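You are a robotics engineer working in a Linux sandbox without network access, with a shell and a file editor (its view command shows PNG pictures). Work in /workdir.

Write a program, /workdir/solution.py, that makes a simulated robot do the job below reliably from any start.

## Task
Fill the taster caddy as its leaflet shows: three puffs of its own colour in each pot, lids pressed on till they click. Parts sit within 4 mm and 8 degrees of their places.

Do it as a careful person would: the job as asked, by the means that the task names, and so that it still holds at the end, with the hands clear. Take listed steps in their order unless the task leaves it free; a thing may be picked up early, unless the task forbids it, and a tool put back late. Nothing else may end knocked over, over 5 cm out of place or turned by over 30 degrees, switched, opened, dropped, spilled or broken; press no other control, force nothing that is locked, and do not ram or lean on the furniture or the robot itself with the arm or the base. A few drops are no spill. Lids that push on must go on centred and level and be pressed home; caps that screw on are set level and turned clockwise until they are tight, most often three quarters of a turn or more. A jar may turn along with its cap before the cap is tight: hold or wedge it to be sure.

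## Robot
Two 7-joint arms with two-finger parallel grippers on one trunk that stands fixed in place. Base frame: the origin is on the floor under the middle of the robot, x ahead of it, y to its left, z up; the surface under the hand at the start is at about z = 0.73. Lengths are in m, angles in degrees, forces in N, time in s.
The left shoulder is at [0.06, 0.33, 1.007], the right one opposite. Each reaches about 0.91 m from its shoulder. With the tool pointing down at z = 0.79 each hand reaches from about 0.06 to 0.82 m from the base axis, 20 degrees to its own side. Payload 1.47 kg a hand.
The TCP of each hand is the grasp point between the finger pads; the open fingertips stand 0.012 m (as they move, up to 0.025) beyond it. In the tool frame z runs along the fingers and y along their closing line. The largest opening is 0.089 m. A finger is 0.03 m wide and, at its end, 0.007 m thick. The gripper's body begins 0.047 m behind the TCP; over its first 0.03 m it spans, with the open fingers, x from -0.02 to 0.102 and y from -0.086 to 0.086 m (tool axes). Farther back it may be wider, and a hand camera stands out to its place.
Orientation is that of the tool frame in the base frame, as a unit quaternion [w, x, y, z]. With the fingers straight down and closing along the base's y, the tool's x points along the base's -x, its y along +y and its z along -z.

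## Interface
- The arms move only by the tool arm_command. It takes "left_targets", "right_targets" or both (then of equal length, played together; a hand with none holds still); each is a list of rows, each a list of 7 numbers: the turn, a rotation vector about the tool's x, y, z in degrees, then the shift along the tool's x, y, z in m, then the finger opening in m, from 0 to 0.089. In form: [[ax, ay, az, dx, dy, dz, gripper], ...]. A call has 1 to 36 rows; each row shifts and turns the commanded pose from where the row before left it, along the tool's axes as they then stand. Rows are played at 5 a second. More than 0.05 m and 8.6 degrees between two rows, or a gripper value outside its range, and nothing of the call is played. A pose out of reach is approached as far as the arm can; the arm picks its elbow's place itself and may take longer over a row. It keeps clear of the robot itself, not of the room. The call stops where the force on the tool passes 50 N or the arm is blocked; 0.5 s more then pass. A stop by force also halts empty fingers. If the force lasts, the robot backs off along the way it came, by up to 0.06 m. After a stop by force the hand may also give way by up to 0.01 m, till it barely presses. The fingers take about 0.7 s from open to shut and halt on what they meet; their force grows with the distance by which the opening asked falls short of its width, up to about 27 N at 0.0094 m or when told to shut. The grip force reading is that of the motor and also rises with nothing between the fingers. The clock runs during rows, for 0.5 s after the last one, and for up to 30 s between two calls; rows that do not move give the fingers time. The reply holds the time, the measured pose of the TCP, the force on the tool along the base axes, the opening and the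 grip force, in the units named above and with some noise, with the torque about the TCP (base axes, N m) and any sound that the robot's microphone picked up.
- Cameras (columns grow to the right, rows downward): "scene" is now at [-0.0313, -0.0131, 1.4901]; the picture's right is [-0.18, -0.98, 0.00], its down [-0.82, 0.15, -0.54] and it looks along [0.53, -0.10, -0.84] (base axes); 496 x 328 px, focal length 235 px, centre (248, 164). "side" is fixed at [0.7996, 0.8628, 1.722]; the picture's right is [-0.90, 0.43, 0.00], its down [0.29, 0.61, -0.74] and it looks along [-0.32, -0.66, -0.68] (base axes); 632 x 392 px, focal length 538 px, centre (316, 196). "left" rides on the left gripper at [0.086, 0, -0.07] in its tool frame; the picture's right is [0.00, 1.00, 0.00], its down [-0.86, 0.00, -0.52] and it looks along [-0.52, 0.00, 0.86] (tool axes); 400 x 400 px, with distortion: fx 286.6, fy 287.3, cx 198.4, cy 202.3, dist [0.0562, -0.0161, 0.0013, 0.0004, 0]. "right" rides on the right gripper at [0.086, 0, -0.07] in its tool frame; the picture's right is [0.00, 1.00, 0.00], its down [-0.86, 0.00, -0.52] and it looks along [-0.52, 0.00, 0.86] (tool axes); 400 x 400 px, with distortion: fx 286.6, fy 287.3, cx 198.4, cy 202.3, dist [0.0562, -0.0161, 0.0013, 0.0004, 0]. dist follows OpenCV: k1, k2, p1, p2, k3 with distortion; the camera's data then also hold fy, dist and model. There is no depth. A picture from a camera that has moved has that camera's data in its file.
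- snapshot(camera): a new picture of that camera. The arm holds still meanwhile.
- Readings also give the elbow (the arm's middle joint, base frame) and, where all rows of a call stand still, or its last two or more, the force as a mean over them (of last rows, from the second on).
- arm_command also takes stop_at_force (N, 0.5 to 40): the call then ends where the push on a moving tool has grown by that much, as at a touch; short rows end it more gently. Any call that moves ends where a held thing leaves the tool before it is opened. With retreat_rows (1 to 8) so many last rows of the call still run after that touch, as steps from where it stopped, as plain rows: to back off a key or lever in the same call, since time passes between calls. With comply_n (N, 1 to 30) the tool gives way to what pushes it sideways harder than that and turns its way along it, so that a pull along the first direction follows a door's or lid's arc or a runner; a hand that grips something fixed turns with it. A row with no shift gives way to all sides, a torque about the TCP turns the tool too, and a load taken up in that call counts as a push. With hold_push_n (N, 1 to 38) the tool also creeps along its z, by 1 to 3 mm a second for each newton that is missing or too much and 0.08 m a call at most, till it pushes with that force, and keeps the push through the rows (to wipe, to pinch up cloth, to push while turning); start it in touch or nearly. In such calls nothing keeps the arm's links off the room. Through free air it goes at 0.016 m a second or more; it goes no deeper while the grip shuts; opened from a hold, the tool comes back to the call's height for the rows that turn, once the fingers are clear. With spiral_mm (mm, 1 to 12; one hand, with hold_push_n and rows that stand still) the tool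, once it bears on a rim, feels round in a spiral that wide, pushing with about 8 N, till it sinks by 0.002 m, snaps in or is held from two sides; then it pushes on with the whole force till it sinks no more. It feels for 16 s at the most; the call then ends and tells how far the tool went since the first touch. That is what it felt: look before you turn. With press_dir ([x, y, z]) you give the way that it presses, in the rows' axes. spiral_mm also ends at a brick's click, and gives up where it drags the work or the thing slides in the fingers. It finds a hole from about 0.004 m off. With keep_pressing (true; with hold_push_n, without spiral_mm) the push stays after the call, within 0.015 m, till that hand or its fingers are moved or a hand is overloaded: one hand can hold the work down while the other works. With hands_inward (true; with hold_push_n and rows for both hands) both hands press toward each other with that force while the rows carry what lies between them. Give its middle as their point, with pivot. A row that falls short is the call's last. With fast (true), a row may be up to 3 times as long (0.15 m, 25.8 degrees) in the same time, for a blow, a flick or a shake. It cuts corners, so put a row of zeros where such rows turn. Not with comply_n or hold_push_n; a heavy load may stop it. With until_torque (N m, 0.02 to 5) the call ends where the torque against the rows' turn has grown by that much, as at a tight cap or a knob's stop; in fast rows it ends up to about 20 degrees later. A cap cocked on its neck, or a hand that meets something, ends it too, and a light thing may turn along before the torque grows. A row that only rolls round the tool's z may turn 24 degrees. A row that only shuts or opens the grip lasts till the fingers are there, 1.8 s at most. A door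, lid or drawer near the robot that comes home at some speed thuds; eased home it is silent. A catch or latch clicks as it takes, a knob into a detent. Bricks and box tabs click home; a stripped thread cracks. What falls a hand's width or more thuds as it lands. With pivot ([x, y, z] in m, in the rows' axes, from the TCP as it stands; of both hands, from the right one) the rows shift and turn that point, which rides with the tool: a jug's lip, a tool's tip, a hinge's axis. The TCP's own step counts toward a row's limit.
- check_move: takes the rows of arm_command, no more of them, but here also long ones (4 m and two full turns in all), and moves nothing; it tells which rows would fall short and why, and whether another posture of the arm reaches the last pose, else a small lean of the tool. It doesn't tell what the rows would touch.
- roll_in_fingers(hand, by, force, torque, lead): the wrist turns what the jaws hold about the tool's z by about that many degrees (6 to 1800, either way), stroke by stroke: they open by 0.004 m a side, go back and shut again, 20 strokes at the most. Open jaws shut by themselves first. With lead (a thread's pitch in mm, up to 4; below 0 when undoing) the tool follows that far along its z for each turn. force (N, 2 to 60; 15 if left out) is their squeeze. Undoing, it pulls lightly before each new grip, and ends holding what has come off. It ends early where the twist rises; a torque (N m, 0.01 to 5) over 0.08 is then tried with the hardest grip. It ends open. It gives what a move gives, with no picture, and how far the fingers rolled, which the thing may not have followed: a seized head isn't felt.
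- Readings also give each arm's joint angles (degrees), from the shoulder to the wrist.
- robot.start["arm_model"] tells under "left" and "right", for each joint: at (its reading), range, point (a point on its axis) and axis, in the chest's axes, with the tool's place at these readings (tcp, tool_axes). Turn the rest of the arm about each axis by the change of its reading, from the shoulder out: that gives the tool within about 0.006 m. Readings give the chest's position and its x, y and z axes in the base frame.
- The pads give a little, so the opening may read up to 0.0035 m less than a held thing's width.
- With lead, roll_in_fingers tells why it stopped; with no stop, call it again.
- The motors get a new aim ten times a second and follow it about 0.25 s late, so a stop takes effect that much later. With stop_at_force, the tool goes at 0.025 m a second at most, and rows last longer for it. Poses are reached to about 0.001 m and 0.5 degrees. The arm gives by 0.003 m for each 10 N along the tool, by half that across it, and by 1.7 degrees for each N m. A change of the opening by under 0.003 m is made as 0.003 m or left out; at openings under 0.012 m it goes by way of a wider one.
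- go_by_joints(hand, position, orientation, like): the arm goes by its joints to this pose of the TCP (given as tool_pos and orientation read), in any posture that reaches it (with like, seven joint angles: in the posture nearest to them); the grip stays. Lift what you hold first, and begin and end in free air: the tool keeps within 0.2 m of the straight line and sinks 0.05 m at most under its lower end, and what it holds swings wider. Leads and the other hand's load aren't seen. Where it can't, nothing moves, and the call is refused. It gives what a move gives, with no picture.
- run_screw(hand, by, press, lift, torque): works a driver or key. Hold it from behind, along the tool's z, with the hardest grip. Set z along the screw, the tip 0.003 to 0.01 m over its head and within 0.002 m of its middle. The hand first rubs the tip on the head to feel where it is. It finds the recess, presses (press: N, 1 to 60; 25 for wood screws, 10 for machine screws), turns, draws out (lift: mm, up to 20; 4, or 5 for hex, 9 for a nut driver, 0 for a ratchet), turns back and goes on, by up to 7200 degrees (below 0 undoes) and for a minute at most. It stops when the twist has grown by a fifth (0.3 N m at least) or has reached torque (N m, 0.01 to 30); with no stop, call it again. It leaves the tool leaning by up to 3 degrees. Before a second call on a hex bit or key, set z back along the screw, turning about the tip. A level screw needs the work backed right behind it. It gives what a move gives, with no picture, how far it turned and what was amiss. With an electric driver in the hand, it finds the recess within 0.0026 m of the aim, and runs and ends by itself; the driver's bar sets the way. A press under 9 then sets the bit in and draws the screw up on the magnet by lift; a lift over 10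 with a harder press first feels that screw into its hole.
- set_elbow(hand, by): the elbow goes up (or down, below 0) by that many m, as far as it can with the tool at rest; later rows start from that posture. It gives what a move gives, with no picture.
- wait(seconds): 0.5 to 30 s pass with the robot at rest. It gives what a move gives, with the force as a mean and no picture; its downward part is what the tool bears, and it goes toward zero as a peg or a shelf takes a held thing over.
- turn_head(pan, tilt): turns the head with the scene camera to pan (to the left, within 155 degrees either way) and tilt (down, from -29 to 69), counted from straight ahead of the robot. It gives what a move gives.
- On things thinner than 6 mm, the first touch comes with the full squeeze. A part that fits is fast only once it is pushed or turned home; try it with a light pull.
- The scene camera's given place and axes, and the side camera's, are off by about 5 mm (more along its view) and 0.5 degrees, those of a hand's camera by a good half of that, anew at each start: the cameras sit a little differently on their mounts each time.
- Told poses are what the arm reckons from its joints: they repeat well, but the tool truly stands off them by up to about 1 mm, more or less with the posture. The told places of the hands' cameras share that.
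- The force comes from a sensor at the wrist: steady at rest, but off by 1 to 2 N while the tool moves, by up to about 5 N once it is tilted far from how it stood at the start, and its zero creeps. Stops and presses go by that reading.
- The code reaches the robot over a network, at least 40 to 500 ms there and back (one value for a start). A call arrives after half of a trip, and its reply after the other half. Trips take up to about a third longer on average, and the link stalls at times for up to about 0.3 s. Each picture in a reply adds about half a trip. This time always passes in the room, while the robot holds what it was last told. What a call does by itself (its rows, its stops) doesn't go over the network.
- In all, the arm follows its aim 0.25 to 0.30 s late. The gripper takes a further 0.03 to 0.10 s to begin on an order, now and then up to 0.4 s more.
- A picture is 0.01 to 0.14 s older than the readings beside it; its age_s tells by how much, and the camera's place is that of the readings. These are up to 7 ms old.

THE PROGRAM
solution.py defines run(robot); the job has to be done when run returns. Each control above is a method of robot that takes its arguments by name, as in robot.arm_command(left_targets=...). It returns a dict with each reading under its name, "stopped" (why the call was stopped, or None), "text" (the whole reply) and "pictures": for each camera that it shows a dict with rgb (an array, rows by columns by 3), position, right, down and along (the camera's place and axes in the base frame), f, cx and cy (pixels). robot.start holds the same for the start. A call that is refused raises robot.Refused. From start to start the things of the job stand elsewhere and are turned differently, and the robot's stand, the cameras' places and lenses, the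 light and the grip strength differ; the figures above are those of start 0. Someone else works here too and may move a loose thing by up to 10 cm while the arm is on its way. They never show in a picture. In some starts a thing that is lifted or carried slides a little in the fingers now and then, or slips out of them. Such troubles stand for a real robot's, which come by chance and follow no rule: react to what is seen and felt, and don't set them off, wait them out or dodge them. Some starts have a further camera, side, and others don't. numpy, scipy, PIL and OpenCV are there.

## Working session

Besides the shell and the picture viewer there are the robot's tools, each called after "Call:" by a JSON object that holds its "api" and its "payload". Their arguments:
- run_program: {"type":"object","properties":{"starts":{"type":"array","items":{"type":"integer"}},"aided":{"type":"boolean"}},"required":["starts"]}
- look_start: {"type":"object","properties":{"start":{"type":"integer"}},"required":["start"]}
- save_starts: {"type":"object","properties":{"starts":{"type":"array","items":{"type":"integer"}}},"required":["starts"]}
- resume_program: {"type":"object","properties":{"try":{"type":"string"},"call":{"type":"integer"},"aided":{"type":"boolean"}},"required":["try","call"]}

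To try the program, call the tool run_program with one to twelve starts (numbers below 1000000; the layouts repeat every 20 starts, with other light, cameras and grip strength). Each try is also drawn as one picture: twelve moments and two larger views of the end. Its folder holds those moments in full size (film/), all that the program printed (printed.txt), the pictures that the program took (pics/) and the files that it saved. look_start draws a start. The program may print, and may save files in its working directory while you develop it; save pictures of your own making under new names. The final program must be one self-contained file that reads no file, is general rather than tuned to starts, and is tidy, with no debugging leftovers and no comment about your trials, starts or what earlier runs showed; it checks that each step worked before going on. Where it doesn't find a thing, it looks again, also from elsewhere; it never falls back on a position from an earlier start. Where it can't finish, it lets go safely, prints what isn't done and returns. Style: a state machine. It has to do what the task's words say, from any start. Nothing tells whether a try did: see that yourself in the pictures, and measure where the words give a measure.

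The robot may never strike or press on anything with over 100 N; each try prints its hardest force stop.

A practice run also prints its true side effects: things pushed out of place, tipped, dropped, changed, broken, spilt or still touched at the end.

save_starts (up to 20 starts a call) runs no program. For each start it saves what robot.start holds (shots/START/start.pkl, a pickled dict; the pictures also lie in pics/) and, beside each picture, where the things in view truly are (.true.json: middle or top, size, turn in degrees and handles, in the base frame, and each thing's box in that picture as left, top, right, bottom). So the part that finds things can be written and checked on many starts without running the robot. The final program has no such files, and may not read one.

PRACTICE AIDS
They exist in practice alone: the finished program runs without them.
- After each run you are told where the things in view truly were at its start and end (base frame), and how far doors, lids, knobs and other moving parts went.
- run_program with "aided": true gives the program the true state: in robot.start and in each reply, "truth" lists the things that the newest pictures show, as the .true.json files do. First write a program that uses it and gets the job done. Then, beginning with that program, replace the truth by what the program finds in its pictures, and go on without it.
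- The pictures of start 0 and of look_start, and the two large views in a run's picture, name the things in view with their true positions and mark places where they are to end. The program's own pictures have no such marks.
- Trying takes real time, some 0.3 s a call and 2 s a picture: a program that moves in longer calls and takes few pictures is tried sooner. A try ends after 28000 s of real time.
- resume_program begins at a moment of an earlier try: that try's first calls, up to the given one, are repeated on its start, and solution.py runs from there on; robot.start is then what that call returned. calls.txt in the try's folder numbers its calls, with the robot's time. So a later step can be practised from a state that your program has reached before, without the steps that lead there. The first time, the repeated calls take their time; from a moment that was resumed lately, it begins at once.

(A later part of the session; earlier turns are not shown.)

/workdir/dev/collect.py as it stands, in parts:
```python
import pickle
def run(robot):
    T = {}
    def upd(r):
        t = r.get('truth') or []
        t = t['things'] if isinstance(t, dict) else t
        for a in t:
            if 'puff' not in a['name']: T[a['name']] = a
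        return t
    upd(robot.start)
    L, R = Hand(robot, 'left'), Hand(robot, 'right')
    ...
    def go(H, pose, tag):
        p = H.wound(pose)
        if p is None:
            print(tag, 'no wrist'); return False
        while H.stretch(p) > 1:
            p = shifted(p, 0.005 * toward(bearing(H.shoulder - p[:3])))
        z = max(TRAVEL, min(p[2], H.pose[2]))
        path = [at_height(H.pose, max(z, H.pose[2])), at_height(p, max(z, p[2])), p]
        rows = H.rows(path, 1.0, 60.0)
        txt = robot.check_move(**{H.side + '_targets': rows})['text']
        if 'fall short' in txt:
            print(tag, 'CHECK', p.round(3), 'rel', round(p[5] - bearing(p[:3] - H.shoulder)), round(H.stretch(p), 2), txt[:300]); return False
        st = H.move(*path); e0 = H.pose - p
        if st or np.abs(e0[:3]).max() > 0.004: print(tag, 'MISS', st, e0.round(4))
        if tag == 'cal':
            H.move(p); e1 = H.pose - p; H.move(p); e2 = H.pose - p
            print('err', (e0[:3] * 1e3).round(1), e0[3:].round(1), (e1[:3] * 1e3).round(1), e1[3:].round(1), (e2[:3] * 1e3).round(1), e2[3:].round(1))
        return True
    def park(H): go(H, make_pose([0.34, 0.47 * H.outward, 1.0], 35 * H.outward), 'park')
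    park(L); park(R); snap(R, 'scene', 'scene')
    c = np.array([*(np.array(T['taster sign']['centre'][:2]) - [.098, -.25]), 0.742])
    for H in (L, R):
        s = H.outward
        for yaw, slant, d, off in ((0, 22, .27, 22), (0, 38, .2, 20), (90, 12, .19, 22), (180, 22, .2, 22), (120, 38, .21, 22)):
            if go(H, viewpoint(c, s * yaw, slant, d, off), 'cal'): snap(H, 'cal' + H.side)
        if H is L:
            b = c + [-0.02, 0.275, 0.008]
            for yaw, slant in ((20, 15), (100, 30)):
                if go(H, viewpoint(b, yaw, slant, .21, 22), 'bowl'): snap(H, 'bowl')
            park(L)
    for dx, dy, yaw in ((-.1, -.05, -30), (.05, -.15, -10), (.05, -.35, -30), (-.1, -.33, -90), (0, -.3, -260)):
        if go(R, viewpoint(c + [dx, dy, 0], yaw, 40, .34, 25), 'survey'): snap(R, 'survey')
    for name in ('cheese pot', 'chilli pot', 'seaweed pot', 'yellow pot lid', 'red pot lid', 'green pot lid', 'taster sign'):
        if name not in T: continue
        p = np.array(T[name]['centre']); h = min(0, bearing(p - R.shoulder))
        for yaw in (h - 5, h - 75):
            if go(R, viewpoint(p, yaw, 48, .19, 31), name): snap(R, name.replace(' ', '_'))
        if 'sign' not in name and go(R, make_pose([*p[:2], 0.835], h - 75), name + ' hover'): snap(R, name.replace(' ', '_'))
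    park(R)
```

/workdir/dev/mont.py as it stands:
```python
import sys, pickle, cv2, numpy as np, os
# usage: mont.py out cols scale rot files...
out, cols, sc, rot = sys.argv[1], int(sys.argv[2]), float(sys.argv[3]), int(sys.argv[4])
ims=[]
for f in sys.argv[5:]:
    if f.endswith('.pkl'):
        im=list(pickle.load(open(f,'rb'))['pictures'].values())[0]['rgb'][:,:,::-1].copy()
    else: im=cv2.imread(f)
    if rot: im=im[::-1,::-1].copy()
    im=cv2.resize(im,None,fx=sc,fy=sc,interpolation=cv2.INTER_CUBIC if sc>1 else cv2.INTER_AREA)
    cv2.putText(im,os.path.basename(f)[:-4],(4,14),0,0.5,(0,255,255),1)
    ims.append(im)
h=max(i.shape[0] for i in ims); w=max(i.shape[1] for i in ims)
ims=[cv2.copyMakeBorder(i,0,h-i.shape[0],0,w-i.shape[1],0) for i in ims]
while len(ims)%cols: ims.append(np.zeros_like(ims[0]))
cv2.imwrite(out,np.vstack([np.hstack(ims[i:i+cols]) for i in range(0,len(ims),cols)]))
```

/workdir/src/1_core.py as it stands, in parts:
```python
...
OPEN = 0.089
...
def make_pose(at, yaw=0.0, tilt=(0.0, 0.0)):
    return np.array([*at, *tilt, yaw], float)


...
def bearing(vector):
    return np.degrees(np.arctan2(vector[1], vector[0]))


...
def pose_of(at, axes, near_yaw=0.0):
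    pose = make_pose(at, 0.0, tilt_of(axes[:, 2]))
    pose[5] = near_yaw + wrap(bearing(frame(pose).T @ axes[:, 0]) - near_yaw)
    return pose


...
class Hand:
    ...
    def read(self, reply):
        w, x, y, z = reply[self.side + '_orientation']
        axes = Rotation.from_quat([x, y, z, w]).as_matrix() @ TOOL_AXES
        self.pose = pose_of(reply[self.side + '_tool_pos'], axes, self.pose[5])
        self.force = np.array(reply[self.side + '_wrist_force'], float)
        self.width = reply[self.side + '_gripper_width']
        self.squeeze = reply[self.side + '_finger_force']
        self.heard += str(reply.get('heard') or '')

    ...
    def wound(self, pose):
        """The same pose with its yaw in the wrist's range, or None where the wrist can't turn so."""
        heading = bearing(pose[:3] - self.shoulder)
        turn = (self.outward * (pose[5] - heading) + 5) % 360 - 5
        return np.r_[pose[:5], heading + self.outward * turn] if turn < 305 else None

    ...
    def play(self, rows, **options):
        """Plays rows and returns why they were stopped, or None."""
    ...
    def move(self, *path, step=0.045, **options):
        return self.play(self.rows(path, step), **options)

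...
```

```bash
cd /workdir; for s in 1 3 7 16; do echo == $s; grep -v '^err' runs/008_start$s/printed.txt | head -4 | cut -c1-210; done; grep '^err' runs/008_start1/printed.txt; grep '^err' runs/008_start7/printed.txt | head -4; grep -h 'no wrist\|MISS' runs/008_start*/printed.txt | sort | uniq -c | head
```

```text
== 1
cheese pot CHECK [  0.441  -0.208   0.841 -16.421  -4.4   -75.   ] rel -93 0.54 right hand would fall short: row 2, 3, 4, 5, 6 (row 2: joint 1, 7 at its end (1 is at the shoulder); short by 0.004 m and 31.0 deg
cheese pot hover CHECK [  0.451  -0.245   0.835   0.      0.    -75.   ] rel -87 0.52 right hand would fall short: row 2, 3, 4, 5, 6 (row 2: joint 1, 7 at its end (1 is at the shoulder); short by 0.004 m and 33
chilli pot CHECK [  0.418  -0.431   0.841  -6.173 -15.84  -21.293] rel -6 0.37 right hand would fall short: row 2, 3, 4, 5 (row 2: joint 1, 7 at its end (1 is at the shoulder); short by 0.025 m and 42.0 degrees
chilli pot CHECK [  0.455  -0.407   0.841 -16.996   0.383 -91.293] rel -80 0.52 right hand would fall short: row 2, 3, 4, 5 (row 2: joint 1, 7 at its end (1 is at the shoulder); short by 0.025 m and 40.0 degree
== 3
cal CHECK [  0.476   0.153   0.844 -10.      0.     90.   ] rel 113 0.58 left hand would fall short: row 2, 3, 4 (row 2: joint 7 at its end (1 is at the shoulder); short by 0.012 m and 28.0 degrees; another pos
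cal CHECK [ 4.65e-01  1.20e-01  8.57e-01 -0.00e+00 -0.00e+00  1.80e+02] rel 207 0.62 left hand would fall short: row 2, 3, 4, 5, 6 (row 2: joint 7 at its end (1 is at the shoulder); short by 0.002 m and 30.0 de
cal CHECK [4.9000e-01 9.6000e-02 8.6400e-01 1.3856e+01 8.0000e+00 1.2000e+02] rel 149 0.77 left hand would fall short: row 2, 3, 4, 5 (row 2: joint 7 at its end (1 is at the shoulder); short by 0.008 m and 25.0
bowl CHECK [  0.458   0.385   0.875   7.878   1.389 100.   ] rel 92 0.55 left hand would fall short: row 3, 4 (row 3: joint 2, 7 at its end (1 is at the shoulder); short by 0.013 m and 41.0 degrees; another pos
== 7
cheese pot CHECK [  0.22    0.133   0.838 -16.421  -4.4   -75.   ] rel -146 0.76 right hand would fall short: row 4, 5, 6, 7, 8 (row 4: joint 7 at its end (1 is at the shoulder); short by 0.003 m and 19.0 degre
cheese pot hover CHECK [  0.23    0.096   0.835   0.      0.    -75.   ] rel -143 0.61 right hand would fall short: row 4, 5, 6, 7, 8 (row 4: joint 7 at its end (1 is at the shoulder); short by 0.003 m and 19.0
chilli pot CHECK [  0.241  -0.129   0.841  -1.482 -16.935  -5.   ] rel -53 0.27 right hand would fall short: row 4, 5, 6, 7 (row 4: joint 7 at its end (1 is at the shoulder); short by 0.016 m and 24.0 degrees; 
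chilli pot CHECK [  0.269  -0.095   0.841 -16.421  -4.4   -75.   ] rel -123 0.47 right hand would fall short: row 4, 5, 6, 7, 8 (row 4: joint 7 at its end (1 is at the shoulder); short by 0.013 m and 18.0 degre
== 16
cal CHECK [  0.526   0.153   0.844 -10.      0.     90.   ] rel 111 0.66 left hand would fall short: row 2, 3, 4 (row 2: joint 7 at its end (1 is at the shoulder); short by 0.011 m and 27.0 degrees; another pos
cal CHECK [ 5.15e-01  1.20e-01  8.57e-01 -0.00e+00 -0.00e+00  1.80e+02] rel 205 0.69 left hand would fall short: row 2, 3, 4, 5, 6 (row 2: joint 7 at its end (1 is at the shoulder); short by 0.003 m and 28.0 de
cal CHECK [5.4000e-01 9.6000e-02 8.6400e-01 1.3856e+01 8.0000e+00 1.2000e+02] rel 146 0.83 left hand would fall short: row 2, 3, 4, 5 (row 2: joint 7 at its end (1 is at the shoulder); short by 0.008 m and 24.0
bowl CHECK [  0.508   0.385   0.875   7.878   1.389 100.   ] rel 93 0.62 left hand would fall short: row 2, 3, 4 (row 2: joint 7 at its end (1 is at the shoulder); short by 0.002 m and 7.0 degrees; another post
err [-1.2 -1.   1.7] [ 0.1 -0.  -0.3] [-0.4  0.4 -0.7] [-0.5  0.2  0.2] [ 0.5 -0.3  0.5] [ 0.  -0.5  0.3]
err [-0.5  0.1  0.2] [ 0.   0.2 -0.6] [-0.1 -0.1 -0. ] [ 0.2 -0.3  0.2] [ 0.  -0.2 -0.1] [ 0.1  0.2 -0.2]
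err [ 0.1  0.9 -1. ] [-0.3  0.1  0.2] [ 0.1 -0.2  0.7] [ 0.2 -0.1  0.1] [-0.2 -0.4 -0.8] [ 0.2 -0.1  0.1]
err [0.4 0.2 1.1] [-0.3  0.3 -0.1] [ 0.4  0.3 -0.4] [ 0.1 -0.3 -0.1] [-1.   0.3 -0.3] [ 0.2  0.2 -0.1]
err [ 0.6 -0.3 -0.2] [-0.2  0.1  0.3] [-0.5 -0.3 -0.7] [-0.1 -0.  -0.1] [0.9 0.7 0.9] [-0.2 -0.1 -0.2]
err [ 0.7 -0.5  1. ] [0.1 0.3 0. ] [-0.2  0.7  0.1] [-0.  -0.2  0. ] [-0.2 -0.4  0.2] [-0.  -0.2  0. ]
err [ 0.1  0.1 -0.8] [-0.4  0.3 -0.1] [0.2 0.1 0.4] [0.3 0.2 0.3] [-0.7  0.1 -0.3] [ 0.1 -0.3 -0.2]
err [ 0.2 -0.6  0.6] [ 0.1  0.2 -0.1] [-0.2 -0.3 -0.7] [0.1 0.2 0. ] [-0.3  0.8  0.2] [-0.  -0.4  0.1]
err [0.9 0.  0.1] [-0.2  0.1  0. ] [-0.4  0.1 -0. ] [-0.2  0.1  0.1] [-0.4 -0.1 -0. ] [0.3 0.  0.1]
err [ 0.6 -0.4 -0.1] [-0.1 -0.  -0.3] [ 0.5  0.7 -0.2] [ 0.3 -0.3  0.2] [-0.4 -0.8 -0.1] [-0.3  0.4 -0.1]
err [-0.4 -0.2  1. ] [-0.  -0.1  0. ] [ 0.7  0.4 -0.2] [ 0.  -0.1  0.1] [ 0.1 -0.1  0.1] [-0.2  0.5  0.1]
err [ 0.1  0.7 -0.1] [-0.  -0.4 -0.2] [ 0.  -0.6  0.5] [-0.   0.1 -0.2] [-0.9  0.5 -0.8] [0.2 0.2 0.3]
err [ 0.3 -0.4  0.4] [-0.1  0.3 -0.2] [ 0.2  0.1 -0.6] [ 0.  -0.4  0.2] [ 0.5 -0.2  0.6] [ 0.   0.1 -0.2]
err [-0.  -0.2 -0.6] [0.3 0.2 0.1] [-0.4  0.3  0.6] [-0.2  0.1  0. ] [-0.3  0.3 -0.5] [-0.2 -0.3  0. ]
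```

```bash
cd /workdir; python3 - <<'E'
s=open('src/1_core.py').read()
s=s.replace("""        self.pose = pose_of(reply[self.side + '_tool_pos'], axes, self.pose[5])
""","""        at = np.array(reply[self.side + '_tool_pos'], float)
        wrist = reply[self.side + '_joint angles'][6]
        self.pose = pose_of(at, axes, bearing(at - self.shoulder) + self.outward * (175 + wrist))
""")
s=s.replace("""        turn = (self.outward * (pose[5] - heading) + 5) % 360 - 5
        return np.r_[pose[:5], heading + self.outward * turn] if turn < 305 else None""","""        turn = self.outward * (pose[5] - heading) % 360
        return np.r_[pose[:5], heading + self.outward * turn] if 10 < turn < 320 else None""")
open('src/1_core.py','w').write(s)
s=open('dev/collect.py').read()
s=s.replace("def run(robot):\n","LOG=open('log.txt','w',buffering=1) if False else None\ndef run(robot):\n    log=open('log.txt','w',buffering=1)\n    def print(*a): log.write(' '.join(map(str,a))+'\\n')\n")
s=s.replace("""        if tag == 'cal':
            H.move(p); e1 = H.pose - p; H.move(p); e2 = H.pose - p
            print('err', (e0[:3] * 1e3).round(1), e0[3:].round(1), (e1[:3] * 1e3).round(1), e1[3:].round(1), (e2[:3] * 1e3).round(1), e2[3:].round(1))
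""","""        if tag == 'noise':
            out = []
            for k in range(6):
                H.play([[0] * 6 + [OPEN]]); out.append(((H.pose - p)[:3] * 1e3).round(1))
            print('still', *out); out = []
            for k in range(1, 9):
                H.play([[0] * 5 + [0.002, OPEN]]); out.append(((H.pose - p)[:3] * 1e3 + [0, 0, 2 * k]).round(1))
            print('down', *out); out = []
            for k in range(1, 7):
                H.play([[0] * 5 + [-0.016 * (-1) ** (k + 1), OPEN]]); out.append(((H.pose - p)[:3] * 1e3 + [0, 0, 16 * ((k + 1) % 2)]).round(1))
            print('updown', *out)
""")
s=s.replace("35 * H.outward","50 * H.outward")
s=s.replace("        if H is L:\n","        go(H, make_pose([*c[:2], 0.87], s * 10), 'noise')\n        if H is L:\n")
s=s.replace("((20, 15), (100, 30))","((30, 15), (110, 30))").replace("((0, 22, .27, 22), (0, 38, .2, 20)","((5, 22, .27, 22), (5, 38, .2, 20)").replace("h - 5, h - 75","h - 15, h - 85").replace("(.05, -.15, -10)","(.05, -.15, -15)").replace("(.05, -.35, -30)","(.05, -.35, -40)").replace("h - 75","h - 85")
open('dev/collect.py','w').write(s)
E
cat src/1_core.py dev/collect.py > solution.py; python3 -c "import solution"; rm -rf runs/008_*
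```

```text
(no output)
```

Call:
{"api": "run_program", "payload": {"starts": [1,3,5,6,7,14,16,17,19,33], "aided": true}}

```text
start 1: the program ran to its end; ended at 211 s after 165 calls; force stops 0; side effects: none; picture: runs/009_start1/film.png
truly, at the start (base frame, m): cheese pot middle [0.451, -0.245, 0.756], turned -147.0 degrees; cheese puff middle [0.59, 0.257, 0.75], turned 48.0 degrees; cheese puff middle [0.549, 0.205, 0.75], turned -173.0 degrees; cheese puff middle [0.617, 0.219, 0.75], turned 59.0 degrees; chilli pot middle [0.454, -0.445, 0.756], turned -28.0 degrees; chilli puff middle [0.581, 0.192, 0.75], turned 155.0 degrees; chilli puff middle [0.564, 0.147, 0.75], turned 119.0 degrees; chilli puff middle [0.622, 0.175, 0.75], turned -62.0 degrees; seaweed pot middle [0.553, -0.465, 0.756], turned 142.0 degrees; seaweed puff middle [0.651, 0.244, 0.75], turned 173.0 degrees; seaweed puff middle [0.671, 0.184, 0.75], turned 153.0 degrees; seaweed puff middle [0.63, 0.133, 0.75], turned -161.0 degrees; taster sign middle [0.724, -0.33, 0.773], turned -90.0 degrees; yellow pot lid middle [0.66, -0.291, 0.743], turned 50.0 degrees; red pot lid middle [0.781, -0.418, 0.742], turned -7.0 degrees; green pot lid middle [0.633, -0.445, 0.743], turned -90.0 degrees
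truly, at the end (base frame, m): cheese pot middle [0.451, -0.245, 0.756], turned -147.0 degrees; cheese puff middle [0.59, 0.257, 0.75], turned 48.0 degrees; cheese puff middle [0.549, 0.205, 0.75], turned -173.0 degrees; cheese puff middle [0.617, 0.219, 0.75], turned 59.0 degrees; chilli pot middle [0.454, -0.445, 0.756], turned -28.0 degrees; chilli puff middle [0.581, 0.192, 0.75], turned 155.0 degrees; chilli puff middle [0.564, 0.147, 0.75], turned 119.0 degrees; chilli puff middle [0.622, 0.175, 0.75], turned -62.0 degrees; seaweed pot middle [0.553, -0.465, 0.756], turned 142.0 degrees; seaweed puff middle [0.651, 0.244, 0.75], turned 173.0 degrees; seaweed puff middle [0.671, 0.184, 0.75], turned 153.0 degrees; seaweed puff middle [0.63, 0.133, 0.75], turned -161.0 degrees; taster sign middle [0.724, -0.33, 0.773], turned -90.0 degrees; yellow pot lid middle [0.66, -0.291, 0.743], turned 50.0 degrees; red pot lid middle [0.781, -0.418, 0.742], turned -7.0 degrees; green pot lid middle [0.633, -0.445, 0.743], turned -90.0 degrees

start 3: the program ran to its end; ended at 210 s after 166 calls; force stops 0; side effects: none; picture: runs/009_start3/film.png
truly, at the start (base frame, m): cheese pot middle [0.303, -0.138, 0.756], turned 70.0 degrees; cheese puff middle [0.44, 0.457, 0.75], turned 48.0 degrees; cheese puff middle [0.399, 0.405, 0.75], turned -173.0 degrees; cheese puff middle [0.467, 0.419, 0.75], turned 59.0 degrees; chilli pot middle [0.596, -0.208, 0.756], turned 99.0 degrees; chilli puff middle [0.431, 0.392, 0.75], turned 155.0 degrees; chilli puff middle [0.414, 0.347, 0.75], turned 119.0 degrees; chilli puff middle [0.472, 0.375, 0.75], turned -62.0 degrees; seaweed pot middle [0.401, -0.195, 0.756], turned 93.0 degrees; seaweed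 puff middle [0.501, 0.444, 0.75], turned 173.0 degrees; seaweed puff middle [0.522, 0.385, 0.75], turned 153.0 degrees; seaweed puff middle [0.48, 0.333, 0.75], turned -161.0 degrees; taster sign middle [0.574, -0.13, 0.773], turned -90.0 degrees; yellow pot lid middle [0.424, -0.083, 0.743], turned -11.0 degrees; red pot lid middle [0.52, -0.145, 0.743], turned -174.0 degrees; green pot lid middle [0.483, -0.245, 0.743], turned -90.0 degrees
truly, at the end (base frame, m): cheese pot middle [0.303, -0.138, 0.756], turned 70.0 degrees; cheese puff middle [0.44, 0.457, 0.75], turned 48.0 degrees; cheese puff middle [0.399, 0.405, 0.75], turned -173.0 degrees; cheese puff middle [0.467, 0.419, 0.75], turned 59.0 degrees; chilli pot middle [0.596, -0.208, 0.756], turned 99.0 degrees; chilli puff middle [0.431, 0.392, 0.75], turned 155.0 degrees; chilli puff middle [0.414, 0.347, 0.75], turned 119.0 degrees; chilli puff middle [0.472, 0.375, 0.75], turned -62.0 degrees; seaweed pot middle [0.401, -0.195, 0.756], turned 93.0 degrees; seaweed puff middle [0.501, 0.444, 0.75], turned 173.0 degrees; seaweed puff middle [0.522, 0.385, 0.75], turned 153.0 degrees; seaweed puff middle [0.48, 0.333, 0.75], turned -161.0 degrees; taster sign middle [0.574, -0.13, 0.773], turned -90.0 degrees; yellow pot lid middle [0.424, -0.083, 0.743], turned -11.0 degrees; red pot lid middle [0.52, -0.145, 0.743], turned -174.0 degrees; green pot lid middle [0.483, -0.245, 0.743], turned -90.0 degrees

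start 5: the program ran to its end; ended at 205 s after 165 calls; force stops 0; side effects: none; picture: runs/009_start5/film.png
truly, at the start (base frame, m): cheese pot middle [0.311, -0.159, 0.756], turned 158.0 degrees; cheese puff middle [0.44, 0.457, 0.75], turned 49.0 degrees; cheese puff middle [0.399, 0.405, 0.75], turned -173.0 degrees; cheese puff middle [0.467, 0.419, 0.75], turned 59.0 degrees; chilli pot middle [0.402, -0.146, 0.756], turned -112.0 degrees; chilli puff middle [0.431, 0.392, 0.75], turned 155.0 degrees; chilli puff middle [0.414, 0.347, 0.75], turned 119.0 degrees; chilli puff middle [0.472, 0.375, 0.75], turned -62.0 degrees; seaweed pot middle [0.377, -0.266, 0.756], turned -109.0 degrees; seaweed puff middle [0.501, 0.444, 0.75], turned 173.0 degrees; seaweed puff middle [0.521, 0.385, 0.75], turned 153.0 degrees; seaweed puff middle [0.48, 0.333, 0.75], turned -161.0 degrees; taster sign middle [0.574, -0.13, 0.773], turned -90.0 degrees; yellow pot lid middle [0.632, -0.157, 0.741], turned -77.0 degrees; red pot lid middle [0.506, -0.162, 0.743], turned 111.0 degrees; green pot lid middle [0.483, -0.245, 0.743], turned -90.0 degrees
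truly, at the end (base frame, m): cheese pot middle [0.311, -0.159, 0.756], turned 158.0 degrees; cheese puff middle [0.44, 0.457, 0.75], turned 49.0 degrees; cheese puff middle [0.399, 0.405, 0.75], turned -173.0 degrees; cheese puff middle [0.467, 0.419, 0.75], turned 59.0 degrees; chilli pot middle [0.402, -0.146, 0.756], turned -112.0 degrees; chilli puff middle [0.431, 0.392, 0.75], turned 155.0 degrees; chilli puff middle [0.414, 0.347, 0.75], turned 119.0 degrees; chilli puff middle [0.472, 0.375, 0.75], turned -62.0 degrees; seaweed pot middle [0.377, -0.266, 0.756], turned -109.0 degrees; seaweed puff middle [0.501, 0.444, 0.75], turned 173.0 degrees; seaweed puff middle [0.521, 0.385, 0.75], turned 153.0 degrees; seaweed puff middle [0.48, 0.333, 0.75], turned -161.0 degrees; taster sign middle [0.574, -0.13, 0.773], turned -90.0 degrees; yellow pot lid middle [0.632, -0.157, 0.741], turned -77.0 degrees; red pot lid middle [0.506, -0.162, 0.743], turned 111.0 degrees; green pot lid middle [0.483, -0.245, 0.743], turned -90.0 degrees

start 6: the program ran to its end; ended at 186 s after 163 calls; force stops 0; side effects: none; picture: runs/009_start6/film.png
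truly, at the start (base frame, m): cheese pot middle [0.296, -0.063, 0.756], turned 46.0 degrees; cheese puff middle [0.39, 0.457, 0.75], turned 48.0 degrees; cheese puff middle [0.349, 0.405, 0.75], turned -173.0 degrees; cheese puff middle [0.417, 0.419, 0.75], turned 59.0 degrees; chilli pot middle [0.549, -0.028, 0.756], turned 142.0 degrees; chilli puff middle [0.381, 0.392, 0.75], turned 155.0 degrees; chilli puff middle [0.364, 0.347, 0.75], turned 119.0 degrees; chilli puff middle [0.422, 0.375, 0.75], turned -62.0 degrees; seaweed pot middle [0.303, -0.162, 0.756], turned 14.0 degrees; seaweed puff middle [0.451, 0.444, 0.75], turned 173.0 degrees; seaweed puff middle [0.472, 0.385, 0.75], turned 153.0 degrees; seaweed puff middle [0.43, 0.333, 0.75], turned -161.0 degrees; taster sign middle [0.524, -0.13, 0.773], turned -90.0 degrees; yellow pot lid middle [0.241, -0.248, 0.743], turned 54.0 degrees; red pot lid middle [0.421, -0.054, 0.743], turned -179.0 degrees; green pot lid middle [0.433, -0.245, 0.743], turned -90.0 degrees
truly, at the end (base frame, m): cheese pot middle [0.296, -0.063, 0.756], turned 46.0 degrees; cheese puff middle [0.39, 0.457, 0.75], turned 48.0 degrees; cheese puff middle [0.349, 0.405, 0.75], turned -173.0 degrees; cheese puff middle [0.417, 0.419, 0.75], turned 59.0 degrees; chilli pot middle [0.549, -0.028, 0.756], turned 142.0 degrees; chilli puff middle [0.381, 0.392, 0.75], turned 155.0 degrees; chilli puff middle [0.364, 0.347, 0.75], turned 119.0 degrees; chilli puff middle [0.422, 0.375, 0.75], turned -62.0 degrees; seaweed pot middle [0.303, -0.162, 0.756], turned 14.0 degrees; seaweed puff middle [0.451, 0.444, 0.75], turned 173.0 degrees; seaweed puff middle [0.472, 0.385, 0.75], turned 153.0 degrees; seaweed puff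 middle [0.43, 0.333, 0.75], turned -161.0 degrees; taster sign middle [0.524, -0.13, 0.773], turned -90.0 degrees; yellow pot lid middle [0.241, -0.248, 0.743], turned 54.0 degrees; red pot lid middle [0.421, -0.054, 0.743], turned -179.0 degrees; green pot lid middle [0.433, -0.245, 0.743], turned -90.0 degrees

start 7: the program ran to its end; ended at 230 s after 165 calls; force stops 0; side effects: none; picture: runs/009_start7/film.png
truly, at the start (base frame, m): cheese pot middle [0.23, 0.096, 0.753], turned 84.0 degrees; cheese puff middle [0.39, 0.407, 0.75], turned 49.0 degrees; cheese puff middle [0.349, 0.355, 0.75], turned -173.0 degrees; cheese puff middle [0.417, 0.369, 0.75], turned 59.0 degrees; chilli pot middle [0.279, -0.132, 0.756], turned 39.0 degrees; chilli puff middle [0.381, 0.342, 0.75], turned 155.0 degrees; chilli puff middle [0.364, 0.297, 0.75], turned 119.0 degrees; chilli puff middle [0.422, 0.325, 0.75], turned -62.0 degrees; seaweed pot middle [0.362, -0.283, 0.756], turned 178.0 degrees; seaweed puff middle [0.451, 0.394, 0.75], turned 173.0 degrees; seaweed puff middle [0.471, 0.335, 0.75], turned 153.0 degrees; seaweed puff middle [0.43, 0.283, 0.75], turned -161.0 degrees; taster sign middle [0.524, -0.18, 0.773], turned -90.0 degrees; yellow pot lid middle [0.256, -0.014, 0.743], turned -62.0 degrees; red pot lid middle [0.433, -0.205, 0.743], turned -90.0 degrees; green pot lid middle [0.433, -0.295, 0.743], turned -90.0 degrees
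truly, at the end (base frame, m): cheese pot middle [0.23, 0.096, 0.753], turned 84.0 degrees; cheese puff middle [0.39, 0.407, 0.75], turned 49.0 degrees; cheese puff middle [0.349, 0.355, 0.75], turned -173.0 degrees; cheese puff middle [0.417, 0.369, 0.75], turned 59.0 degrees; chilli pot middle [0.279, -0.132, 0.756], turned 39.0 degrees; chilli puff middle [0.381, 0.342, 0.75], turned 155.0 degrees; chilli puff middle [0.364, 0.297, 0.75], turned 119.0 degrees; chilli puff middle [0.422, 0.325, 0.75], turned -62.0 degrees; seaweed pot middle [0.362, -0.283, 0.756], turned 178.0 degrees; seaweed puff middle [0.451, 0.394, 0.75], turned 173.0 degrees; seaweed puff middle [0.471, 0.335, 0.75], turned 153.0 degrees; seaweed puff middle [0.43, 0.283, 0.75], turned -161.0 degrees; taster sign middle [0.524, -0.18, 0.773], turned -90.0 degrees; yellow pot lid middle [0.256, -0.014, 0.743], turned -62.0 degrees; red pot lid middle [0.433, -0.205, 0.743], turned -90.0 degrees; green pot lid middle [0.433, -0.295, 0.743], turned -90.0 degrees

start 14: the program ran to its end; ended at 247 s after 164 calls; force stops 0; side effects: none; picture: runs/009_start14/film.png
truly, at the start (base frame, m): cheese pot middle [0.554, -0.421, 0.754], turned 130.0 degrees; cheese puff middle [0.59, 0.357, 0.75], turned 48.0 degrees; cheese puff middle [0.549, 0.305, 0.75], turned -173.0 degrees; cheese puff middle [0.617, 0.319, 0.75], turned 59.0 degrees; chilli pot middle [0.437, -0.32, 0.755], turned 176.0 degrees; chilli puff middle [0.581, 0.292, 0.75], turned 155.0 degrees; chilli puff middle [0.564, 0.247, 0.75], turned 119.0 degrees; chilli puff middle [0.622, 0.275, 0.75], turned -62.0 degrees; seaweed pot middle [0.55, -0.323, 0.756], turned 85.0 degrees; seaweed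 puff middle [0.651, 0.344, 0.75], turned 173.0 degrees; seaweed puff middle [0.671, 0.284, 0.75], turned 153.0 degrees; seaweed puff middle [0.63, 0.233, 0.75], turned -161.0 degrees; taster sign middle [0.724, -0.23, 0.773], turned -90.0 degrees; yellow pot lid middle [0.454, -0.107, 0.743], turned -102.0 degrees; red pot lid middle [0.713, -0.368, 0.743], turned -166.0 degrees; green pot lid middle [0.633, -0.345, 0.743], turned -90.0 degrees
truly, at the end (base frame, m): cheese pot middle [0.554, -0.421, 0.754], turned 130.0 degrees; cheese puff middle [0.59, 0.357, 0.75], turned 48.0 degrees; cheese puff middle [0.549, 0.305, 0.75], turned -173.0 degrees; cheese puff middle [0.617, 0.319, 0.75], turned 59.0 degrees; chilli pot middle [0.437, -0.32, 0.755], turned 176.0 degrees; chilli puff middle [0.581, 0.292, 0.75], turned 155.0 degrees; chilli puff middle [0.564, 0.247, 0.75], turned 119.0 degrees; chilli puff middle [0.622, 0.275, 0.75], turned -62.0 degrees; seaweed pot middle [0.55, -0.323, 0.756], turned 85.0 degrees; seaweed puff middle [0.651, 0.344, 0.75], turned 173.0 degrees; seaweed puff middle [0.671, 0.284, 0.75], turned 153.0 degrees; seaweed puff middle [0.63, 0.233, 0.75], turned -161.0 degrees; taster sign middle [0.724, -0.23, 0.773], turned -90.0 degrees; yellow pot lid middle [0.454, -0.107, 0.743], turned -102.0 degrees; red pot lid middle [0.713, -0.368, 0.743], turned -166.0 degrees; green pot lid middle [0.633, -0.345, 0.743], turned -90.0 degrees

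start 16: the program ran to its end; ended at 182 s after 165 calls; force stops 0; side effects: none; picture: runs/009_start16/film.png
truly, at the start (base frame, m): cheese pot middle [0.659, 0.04, 0.756], turned -71.0 degrees; cheese puff middle [0.49, 0.457, 0.75], turned 48.0 degrees; cheese puff middle [0.449, 0.405, 0.75], turned -173.0 degrees; cheese puff middle [0.517, 0.419, 0.75], turned 59.0 degrees; chilli pot middle [0.452, -0.323, 0.753], turned 77.0 degrees; chilli puff middle [0.481, 0.392, 0.75], turned 155.0 degrees; chilli puff middle [0.464, 0.347, 0.75], turned 119.0 degrees; chilli puff middle [0.522, 0.375, 0.75], turned -62.0 degrees; seaweed pot middle [0.443, -0.21, 0.756], turned 103.0 degrees; seaweed puff middle [0.551, 0.444, 0.75], turned 173.0 degrees; seaweed puff middle [0.572, 0.385, 0.75], turned 153.0 degrees; seaweed puff middle [0.53, 0.333, 0.75], turned -161.0 degrees; taster sign middle [0.624, -0.13, 0.773], turned -90.0 degrees; yellow pot lid middle [0.423, -0.112, 0.743], turned -2.0 degrees; red pot lid middle [0.635, -0.251, 0.743], turned -27.0 degrees; green pot lid middle [0.533, -0.245, 0.743], turned -90.0 degrees
truly, at the end (base frame, m): cheese pot middle [0.659, 0.04, 0.756], turned -71.0 degrees; cheese puff middle [0.49, 0.457, 0.75], turned 48.0 degrees; cheese puff middle [0.449, 0.405, 0.75], turned -173.0 degrees; cheese puff middle [0.517, 0.419, 0.75], turned 59.0 degrees; chilli pot middle [0.452, -0.323, 0.753], turned 77.0 degrees; chilli puff middle [0.481, 0.392, 0.75], turned 155.0 degrees; chilli puff middle [0.464, 0.347, 0.75], turned 119.0 degrees; chilli puff middle [0.522, 0.375, 0.75], turned -62.0 degrees; seaweed pot middle [0.443, -0.21, 0.756], turned 103.0 degrees; seaweed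 puff middle [0.551, 0.444, 0.75], turned 173.0 degrees; seaweed puff middle [0.572, 0.385, 0.75], turned 153.0 degrees; seaweed puff middle [0.53, 0.333, 0.75], turned -161.0 degrees; taster sign middle [0.624, -0.13, 0.773], turned -90.0 degrees; yellow pot lid middle [0.423, -0.112, 0.743], turned -2.0 degrees; red pot lid middle [0.635, -0.251, 0.743], turned -27.0 degrees; green pot lid middle [0.533, -0.245, 0.743], turned -90.0 degrees

start 17: the program ran to its end; ended at 180 s after 164 calls; force stops 0; side effects: none; picture: runs/009_start17/film.png
truly, at the start (base frame, m): cheese pot middle [0.648, -0.147, 0.756], turned -112.0 degrees; cheese puff middle [0.49, 0.307, 0.75], turned 48.0 degrees; cheese puff middle [0.449, 0.255, 0.75], turned -173.0 degrees; cheese puff middle [0.517, 0.269, 0.75], turned 59.0 degrees; chilli pot middle [0.335, -0.432, 0.754], turned -84.0 degrees; chilli puff middle [0.481, 0.242, 0.75], turned 155.0 degrees; chilli puff middle [0.464, 0.197, 0.75], turned 119.0 degrees; chilli puff middle [0.522, 0.225, 0.75], turned -62.0 degrees; seaweed pot middle [0.455, -0.389, 0.756], turned -34.0 degrees; seaweed puff middle [0.551, 0.294, 0.75], turned 173.0 degrees; seaweed puff middle [0.571, 0.235, 0.75], turned 153.0 degrees; seaweed puff middle [0.53, 0.183, 0.75], turned -161.0 degrees; taster sign middle [0.624, -0.28, 0.773], turned -90.0 degrees; yellow pot lid middle [0.338, -0.155, 0.742], turned -30.0 degrees; red pot lid middle [0.571, -0.243, 0.743], turned -105.0 degrees; green pot lid middle [0.539, -0.419, 0.743], turned -74.0 degrees
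truly, at the end (base frame, m): cheese pot middle [0.648, -0.147, 0.756], turned -112.0 degrees; cheese puff middle [0.49, 0.307, 0.75], turned 48.0 degrees; cheese puff middle [0.449, 0.255, 0.75], turned -173.0 degrees; cheese puff middle [0.517, 0.269, 0.75], turned 59.0 degrees; chilli pot middle [0.335, -0.432, 0.754], turned -84.0 degrees; chilli puff middle [0.481, 0.242, 0.75], turned 155.0 degrees; chilli puff middle [0.464, 0.197, 0.75], turned 119.0 degrees; chilli puff middle [0.522, 0.225, 0.75], turned -62.0 degrees; seaweed pot middle [0.455, -0.389, 0.756], turned -34.0 degrees; seaweed puff middle [0.551, 0.294, 0.75], turned 173.0 degrees; seaweed puff middle [0.571, 0.235, 0.75], turned 153.0 degrees; seaweed puff middle [0.53, 0.183, 0.75], turned -161.0 degrees; taster sign middle [0.624, -0.28, 0.773], turned -90.0 degrees; yellow pot lid middle [0.338, -0.155, 0.742], turned -30.0 degrees; red pot lid middle [0.571, -0.243, 0.743], turned -105.0 degrees; green pot lid middle [0.539, -0.419, 0.743], turned -74.0 degrees

start 19: the program ran to its end; ended at 191 s after 164 calls; force stops 0; side effects: none; picture: runs/009_start19/film.png
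truly, at the start (base frame, m): cheese pot middle [0.443, -0.021, 0.756], turned -56.0 degrees; cheese puff middle [0.54, 0.257, 0.75], turned 48.0 degrees; cheese puff middle [0.499, 0.205, 0.75], turned -173.0 degrees; cheese puff middle [0.567, 0.219, 0.75], turned 59.0 degrees; chilli pot middle [0.568, -0.25, 0.756], turned 172.0 degrees; chilli puff middle [0.531, 0.192, 0.75], turned 155.0 degrees; chilli puff middle [0.514, 0.147, 0.75], turned 119.0 degrees; chilli puff middle [0.572, 0.175, 0.75], turned -62.0 degrees; seaweed pot middle [0.483, -0.445, 0.756], turned -90.0 degrees; seaweed puff middle [0.601, 0.244, 0.75], turned 173.0 degrees; seaweed puff middle [0.621, 0.185, 0.75], turned 153.0 degrees; seaweed puff middle [0.58, 0.133, 0.75], turned -161.0 degrees; taster sign middle [0.674, -0.33, 0.773], turned -90.0 degrees; yellow pot lid middle [0.39, -0.287, 0.743], turned 94.0 degrees; red pot lid middle [0.729, -0.36, 0.742], turned -38.0 degrees; green pot lid middle [0.475, -0.364, 0.743], turned -43.0 degrees
truly, at the end (base frame, m): cheese pot middle [0.443, -0.021, 0.756], turned -56.0 degrees; cheese puff middle [0.54, 0.257, 0.75], turned 48.0 degrees; cheese puff middle [0.499, 0.205, 0.75], turned -173.0 degrees; cheese puff middle [0.567, 0.219, 0.75], turned 59.0 degrees; chilli pot middle [0.568, -0.25, 0.756], turned 172.0 degrees; chilli puff middle [0.531, 0.192, 0.75], turned 155.0 degrees; chilli puff middle [0.514, 0.147, 0.75], turned 119.0 degrees; chilli puff middle [0.572, 0.175, 0.75], turned -62.0 degrees; seaweed pot middle [0.483, -0.445, 0.756], turned -90.0 degrees; seaweed puff middle [0.601, 0.244, 0.75], turned 173.0 degrees; seaweed puff middle [0.621, 0.185, 0.75], turned 153.0 degrees; seaweed puff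 middle [0.58, 0.133, 0.75], turned -161.0 degrees; taster sign middle [0.674, -0.33, 0.773], turned -90.0 degrees; yellow pot lid middle [0.39, -0.287, 0.743], turned 94.0 degrees; red pot lid middle [0.729, -0.36, 0.742], turned -38.0 degrees; green pot lid middle [0.475, -0.364, 0.743], turned -43.0 degrees

start 33: the program ran to its end; ended at 198 s after 163 calls; force stops 0; side effects: none; picture: runs/009_start33/film.png
truly, at the start (base frame, m): cheese pot middle [0.271, -0.019, 0.756], turned -25.0 degrees; cheese puff middle [0.39, 0.307, 0.75], turned 48.0 degrees; cheese puff middle [0.349, 0.255, 0.75], turned -173.0 degrees; cheese puff middle [0.417, 0.269, 0.75], turned 59.0 degrees; chilli pot middle [0.306, -0.137, 0.756], turned 36.0 degrees; chilli puff middle [0.381, 0.242, 0.75], turned 155.0 degrees; chilli puff middle [0.364, 0.197, 0.75], turned 119.0 degrees; chilli puff middle [0.422, 0.225, 0.75], turned -62.0 degrees; seaweed pot middle [0.405, -0.324, 0.756], turned 81.0 degrees; seaweed puff middle [0.451, 0.294, 0.75], turned 173.0 degrees; seaweed puff middle [0.471, 0.235, 0.75], turned 153.0 degrees; seaweed puff middle [0.43, 0.183, 0.75], turned -161.0 degrees; taster sign middle [0.524, -0.28, 0.773], turned -90.0 degrees; yellow pot lid middle [0.297, -0.296, 0.743], turned 88.0 degrees; red pot lid middle [0.561, -0.179, 0.743], turned -72.0 degrees; green pot lid middle [0.433, -0.395, 0.743], turned -90.0 degrees
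truly, at the end (base frame, m): cheese pot middle [0.271, -0.019, 0.756], turned -25.0 degrees; cheese puff middle [0.39, 0.307, 0.75], turned 48.0 degrees; cheese puff middle [0.349, 0.255, 0.75], turned -173.0 degrees; cheese puff middle [0.417, 0.269, 0.75], turned 59.0 degrees; chilli pot middle [0.306, -0.137, 0.756], turned 36.0 degrees; chilli puff middle [0.381, 0.242, 0.75], turned 155.0 degrees; chilli puff middle [0.364, 0.197, 0.75], turned 119.0 degrees; chilli puff middle [0.422, 0.225, 0.75], turned -62.0 degrees; seaweed pot middle [0.405, -0.324, 0.756], turned 81.0 degrees; seaweed puff middle [0.451, 0.294, 0.75], turned 173.0 degrees; seaweed puff middle [0.471, 0.235, 0.75], turned 153.0 degrees; seaweed puff middle [0.43, 0.183, 0.75], turned -161.0 degrees; taster sign middle [0.524, -0.28, 0.773], turned -90.0 degrees; yellow pot lid middle [0.297, -0.296, 0.743], turned 88.0 degrees; red pot lid middle [0.561, -0.179, 0.743], turned -72.0 degrees; green pot lid middle [0.433, -0.395, 0.743], turned -90.0 degrees
```

```bash
cd /workdir; cut -c1-200 runs/009_start1/log.txt; grep -h 'CHECK\|wrist\|MISS' runs/009_start{3,5,6,7,14,16,17,19,33}/log.txt | cut -c1-190; ls runs/009_start5 | tr '\n' ' '; python3 dev/mont.py /tmp/v/a.png 6 0.66 1 runs/009_start*/{03,05,07,15,17,20}*.pkl 2>/dev/null; python3 dev/mont.py /tmp/v/a.png 7 0.56 1 $(for s in 1 3 5 6 7 14; do ls runs/009_start$s/*.pkl | sed -n '3p;7p;10p;15p;16p;19p;23p'; done)
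```

```text
still [ 0.8 -0.1 -0.8] [ 0.8 -0.2 -0.8] [ 0.8 -0.1 -0.7] [ 0.8 -0.1 -0.7] [ 0.8 -0.1 -0.8] [ 0.8 -0.1 -0.8]
down [ 0.6  0.  -0.8] [ 0.8 -0.1 -0.4] [ 0.8  0.  -0.1] [ 0.7 -0.1 -0.2] [ 0.6 -0.2 -0.2] [ 0.9 -0.1 -0.7] [ 0.8 -0.1 -0.6] [ 1.  -0.1 -0.8]
updown [ 0.2  0.2 -1.5] [ 1.1 -0.4  0.3] [ 0.4  0.  -1. ] [0.6 0.  0.1] [1.  0.1 0. ] [ 0.6 -0.2 -0.4]
still [-0.3 -0.1  0.1] [-0.3 -0.1  0.1] [-0.3 -0.1  0.1] [-0.3 -0.1  0.1] [-0.3 -0.1  0.1] [-0.3 -0.1  0.1]
down [-0.3  0.  -0.1] [0.  0.  0.5] [-0.1  0.  -0.1] [-0.3  0.   0.1] [-0.2  0.2 -0.2] [-0.8  0.3 -0.3] [-0.8  0.4 -0. ] [-0.9  0.3 -0.2]
updown [-0.7  0.4  0.3] [-0.1  0.3  1.1] [-0.2  0.  -0.3] [-0.7  0.3  0.2] [-0.2 -0.3  0. ] [-0.1 -0.4  0.9]
yellow pot lid CHECK [  0.204  -0.238   0.828  -4.4   -16.421 -15.   ] rel -48 0.12 right hand would fall short: row 4 (row 4: joint 2, 4 at its end (1 is at the shoulder); short by 0.03 m a
yellow pot lid CHECK [  0.26   -0.286   0.828  -4.4   -16.421 -15.   ] rel -27 0.13 right hand would fall short: row 4 (row 4: joint 2, 4 at its end (1 is at the shoulder); short by 0.026 m 
01_scene.pkl 02_calleft.pkl 03_calleft.pkl 04_calleft.pkl 05_calleft.pkl 06_calleft.pkl 07_bowl.pkl 08_bowl.pkl 09_calright.pkl 10_calright.pkl 11_calright.pkl 12_calright.pkl 13_calright.pkl 14_survey.pkl 15_survey.pkl 16_survey.pkl 17_survey.pkl 18_survey.pkl 19_cheese_pot.pkl 20_cheese_pot.pkl 21_cheese_pot.pkl 22_chilli_pot.pkl 23_chilli_pot.pkl 24_chilli_pot.pkl 25_seaweed_pot.pkl 26_seaweed_pot.pkl 27_seaweed_pot.pkl 28_yellow_pot_lid.pkl 29_yellow_pot_lid.pkl 30_yellow_pot_lid.pkl 31_red_pot_lid.pkl 32_red_pot_lid.pkl 33_red_pot_lid.pkl 34_green_pot_lid.pkl 35_green_pot_lid.pkl 36_green_pot_lid.pkl 37_taster_sign.pkl 38_taster_sign.pkl calls.txt film film.png log.txt pics printed.txt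 solution.py 
```

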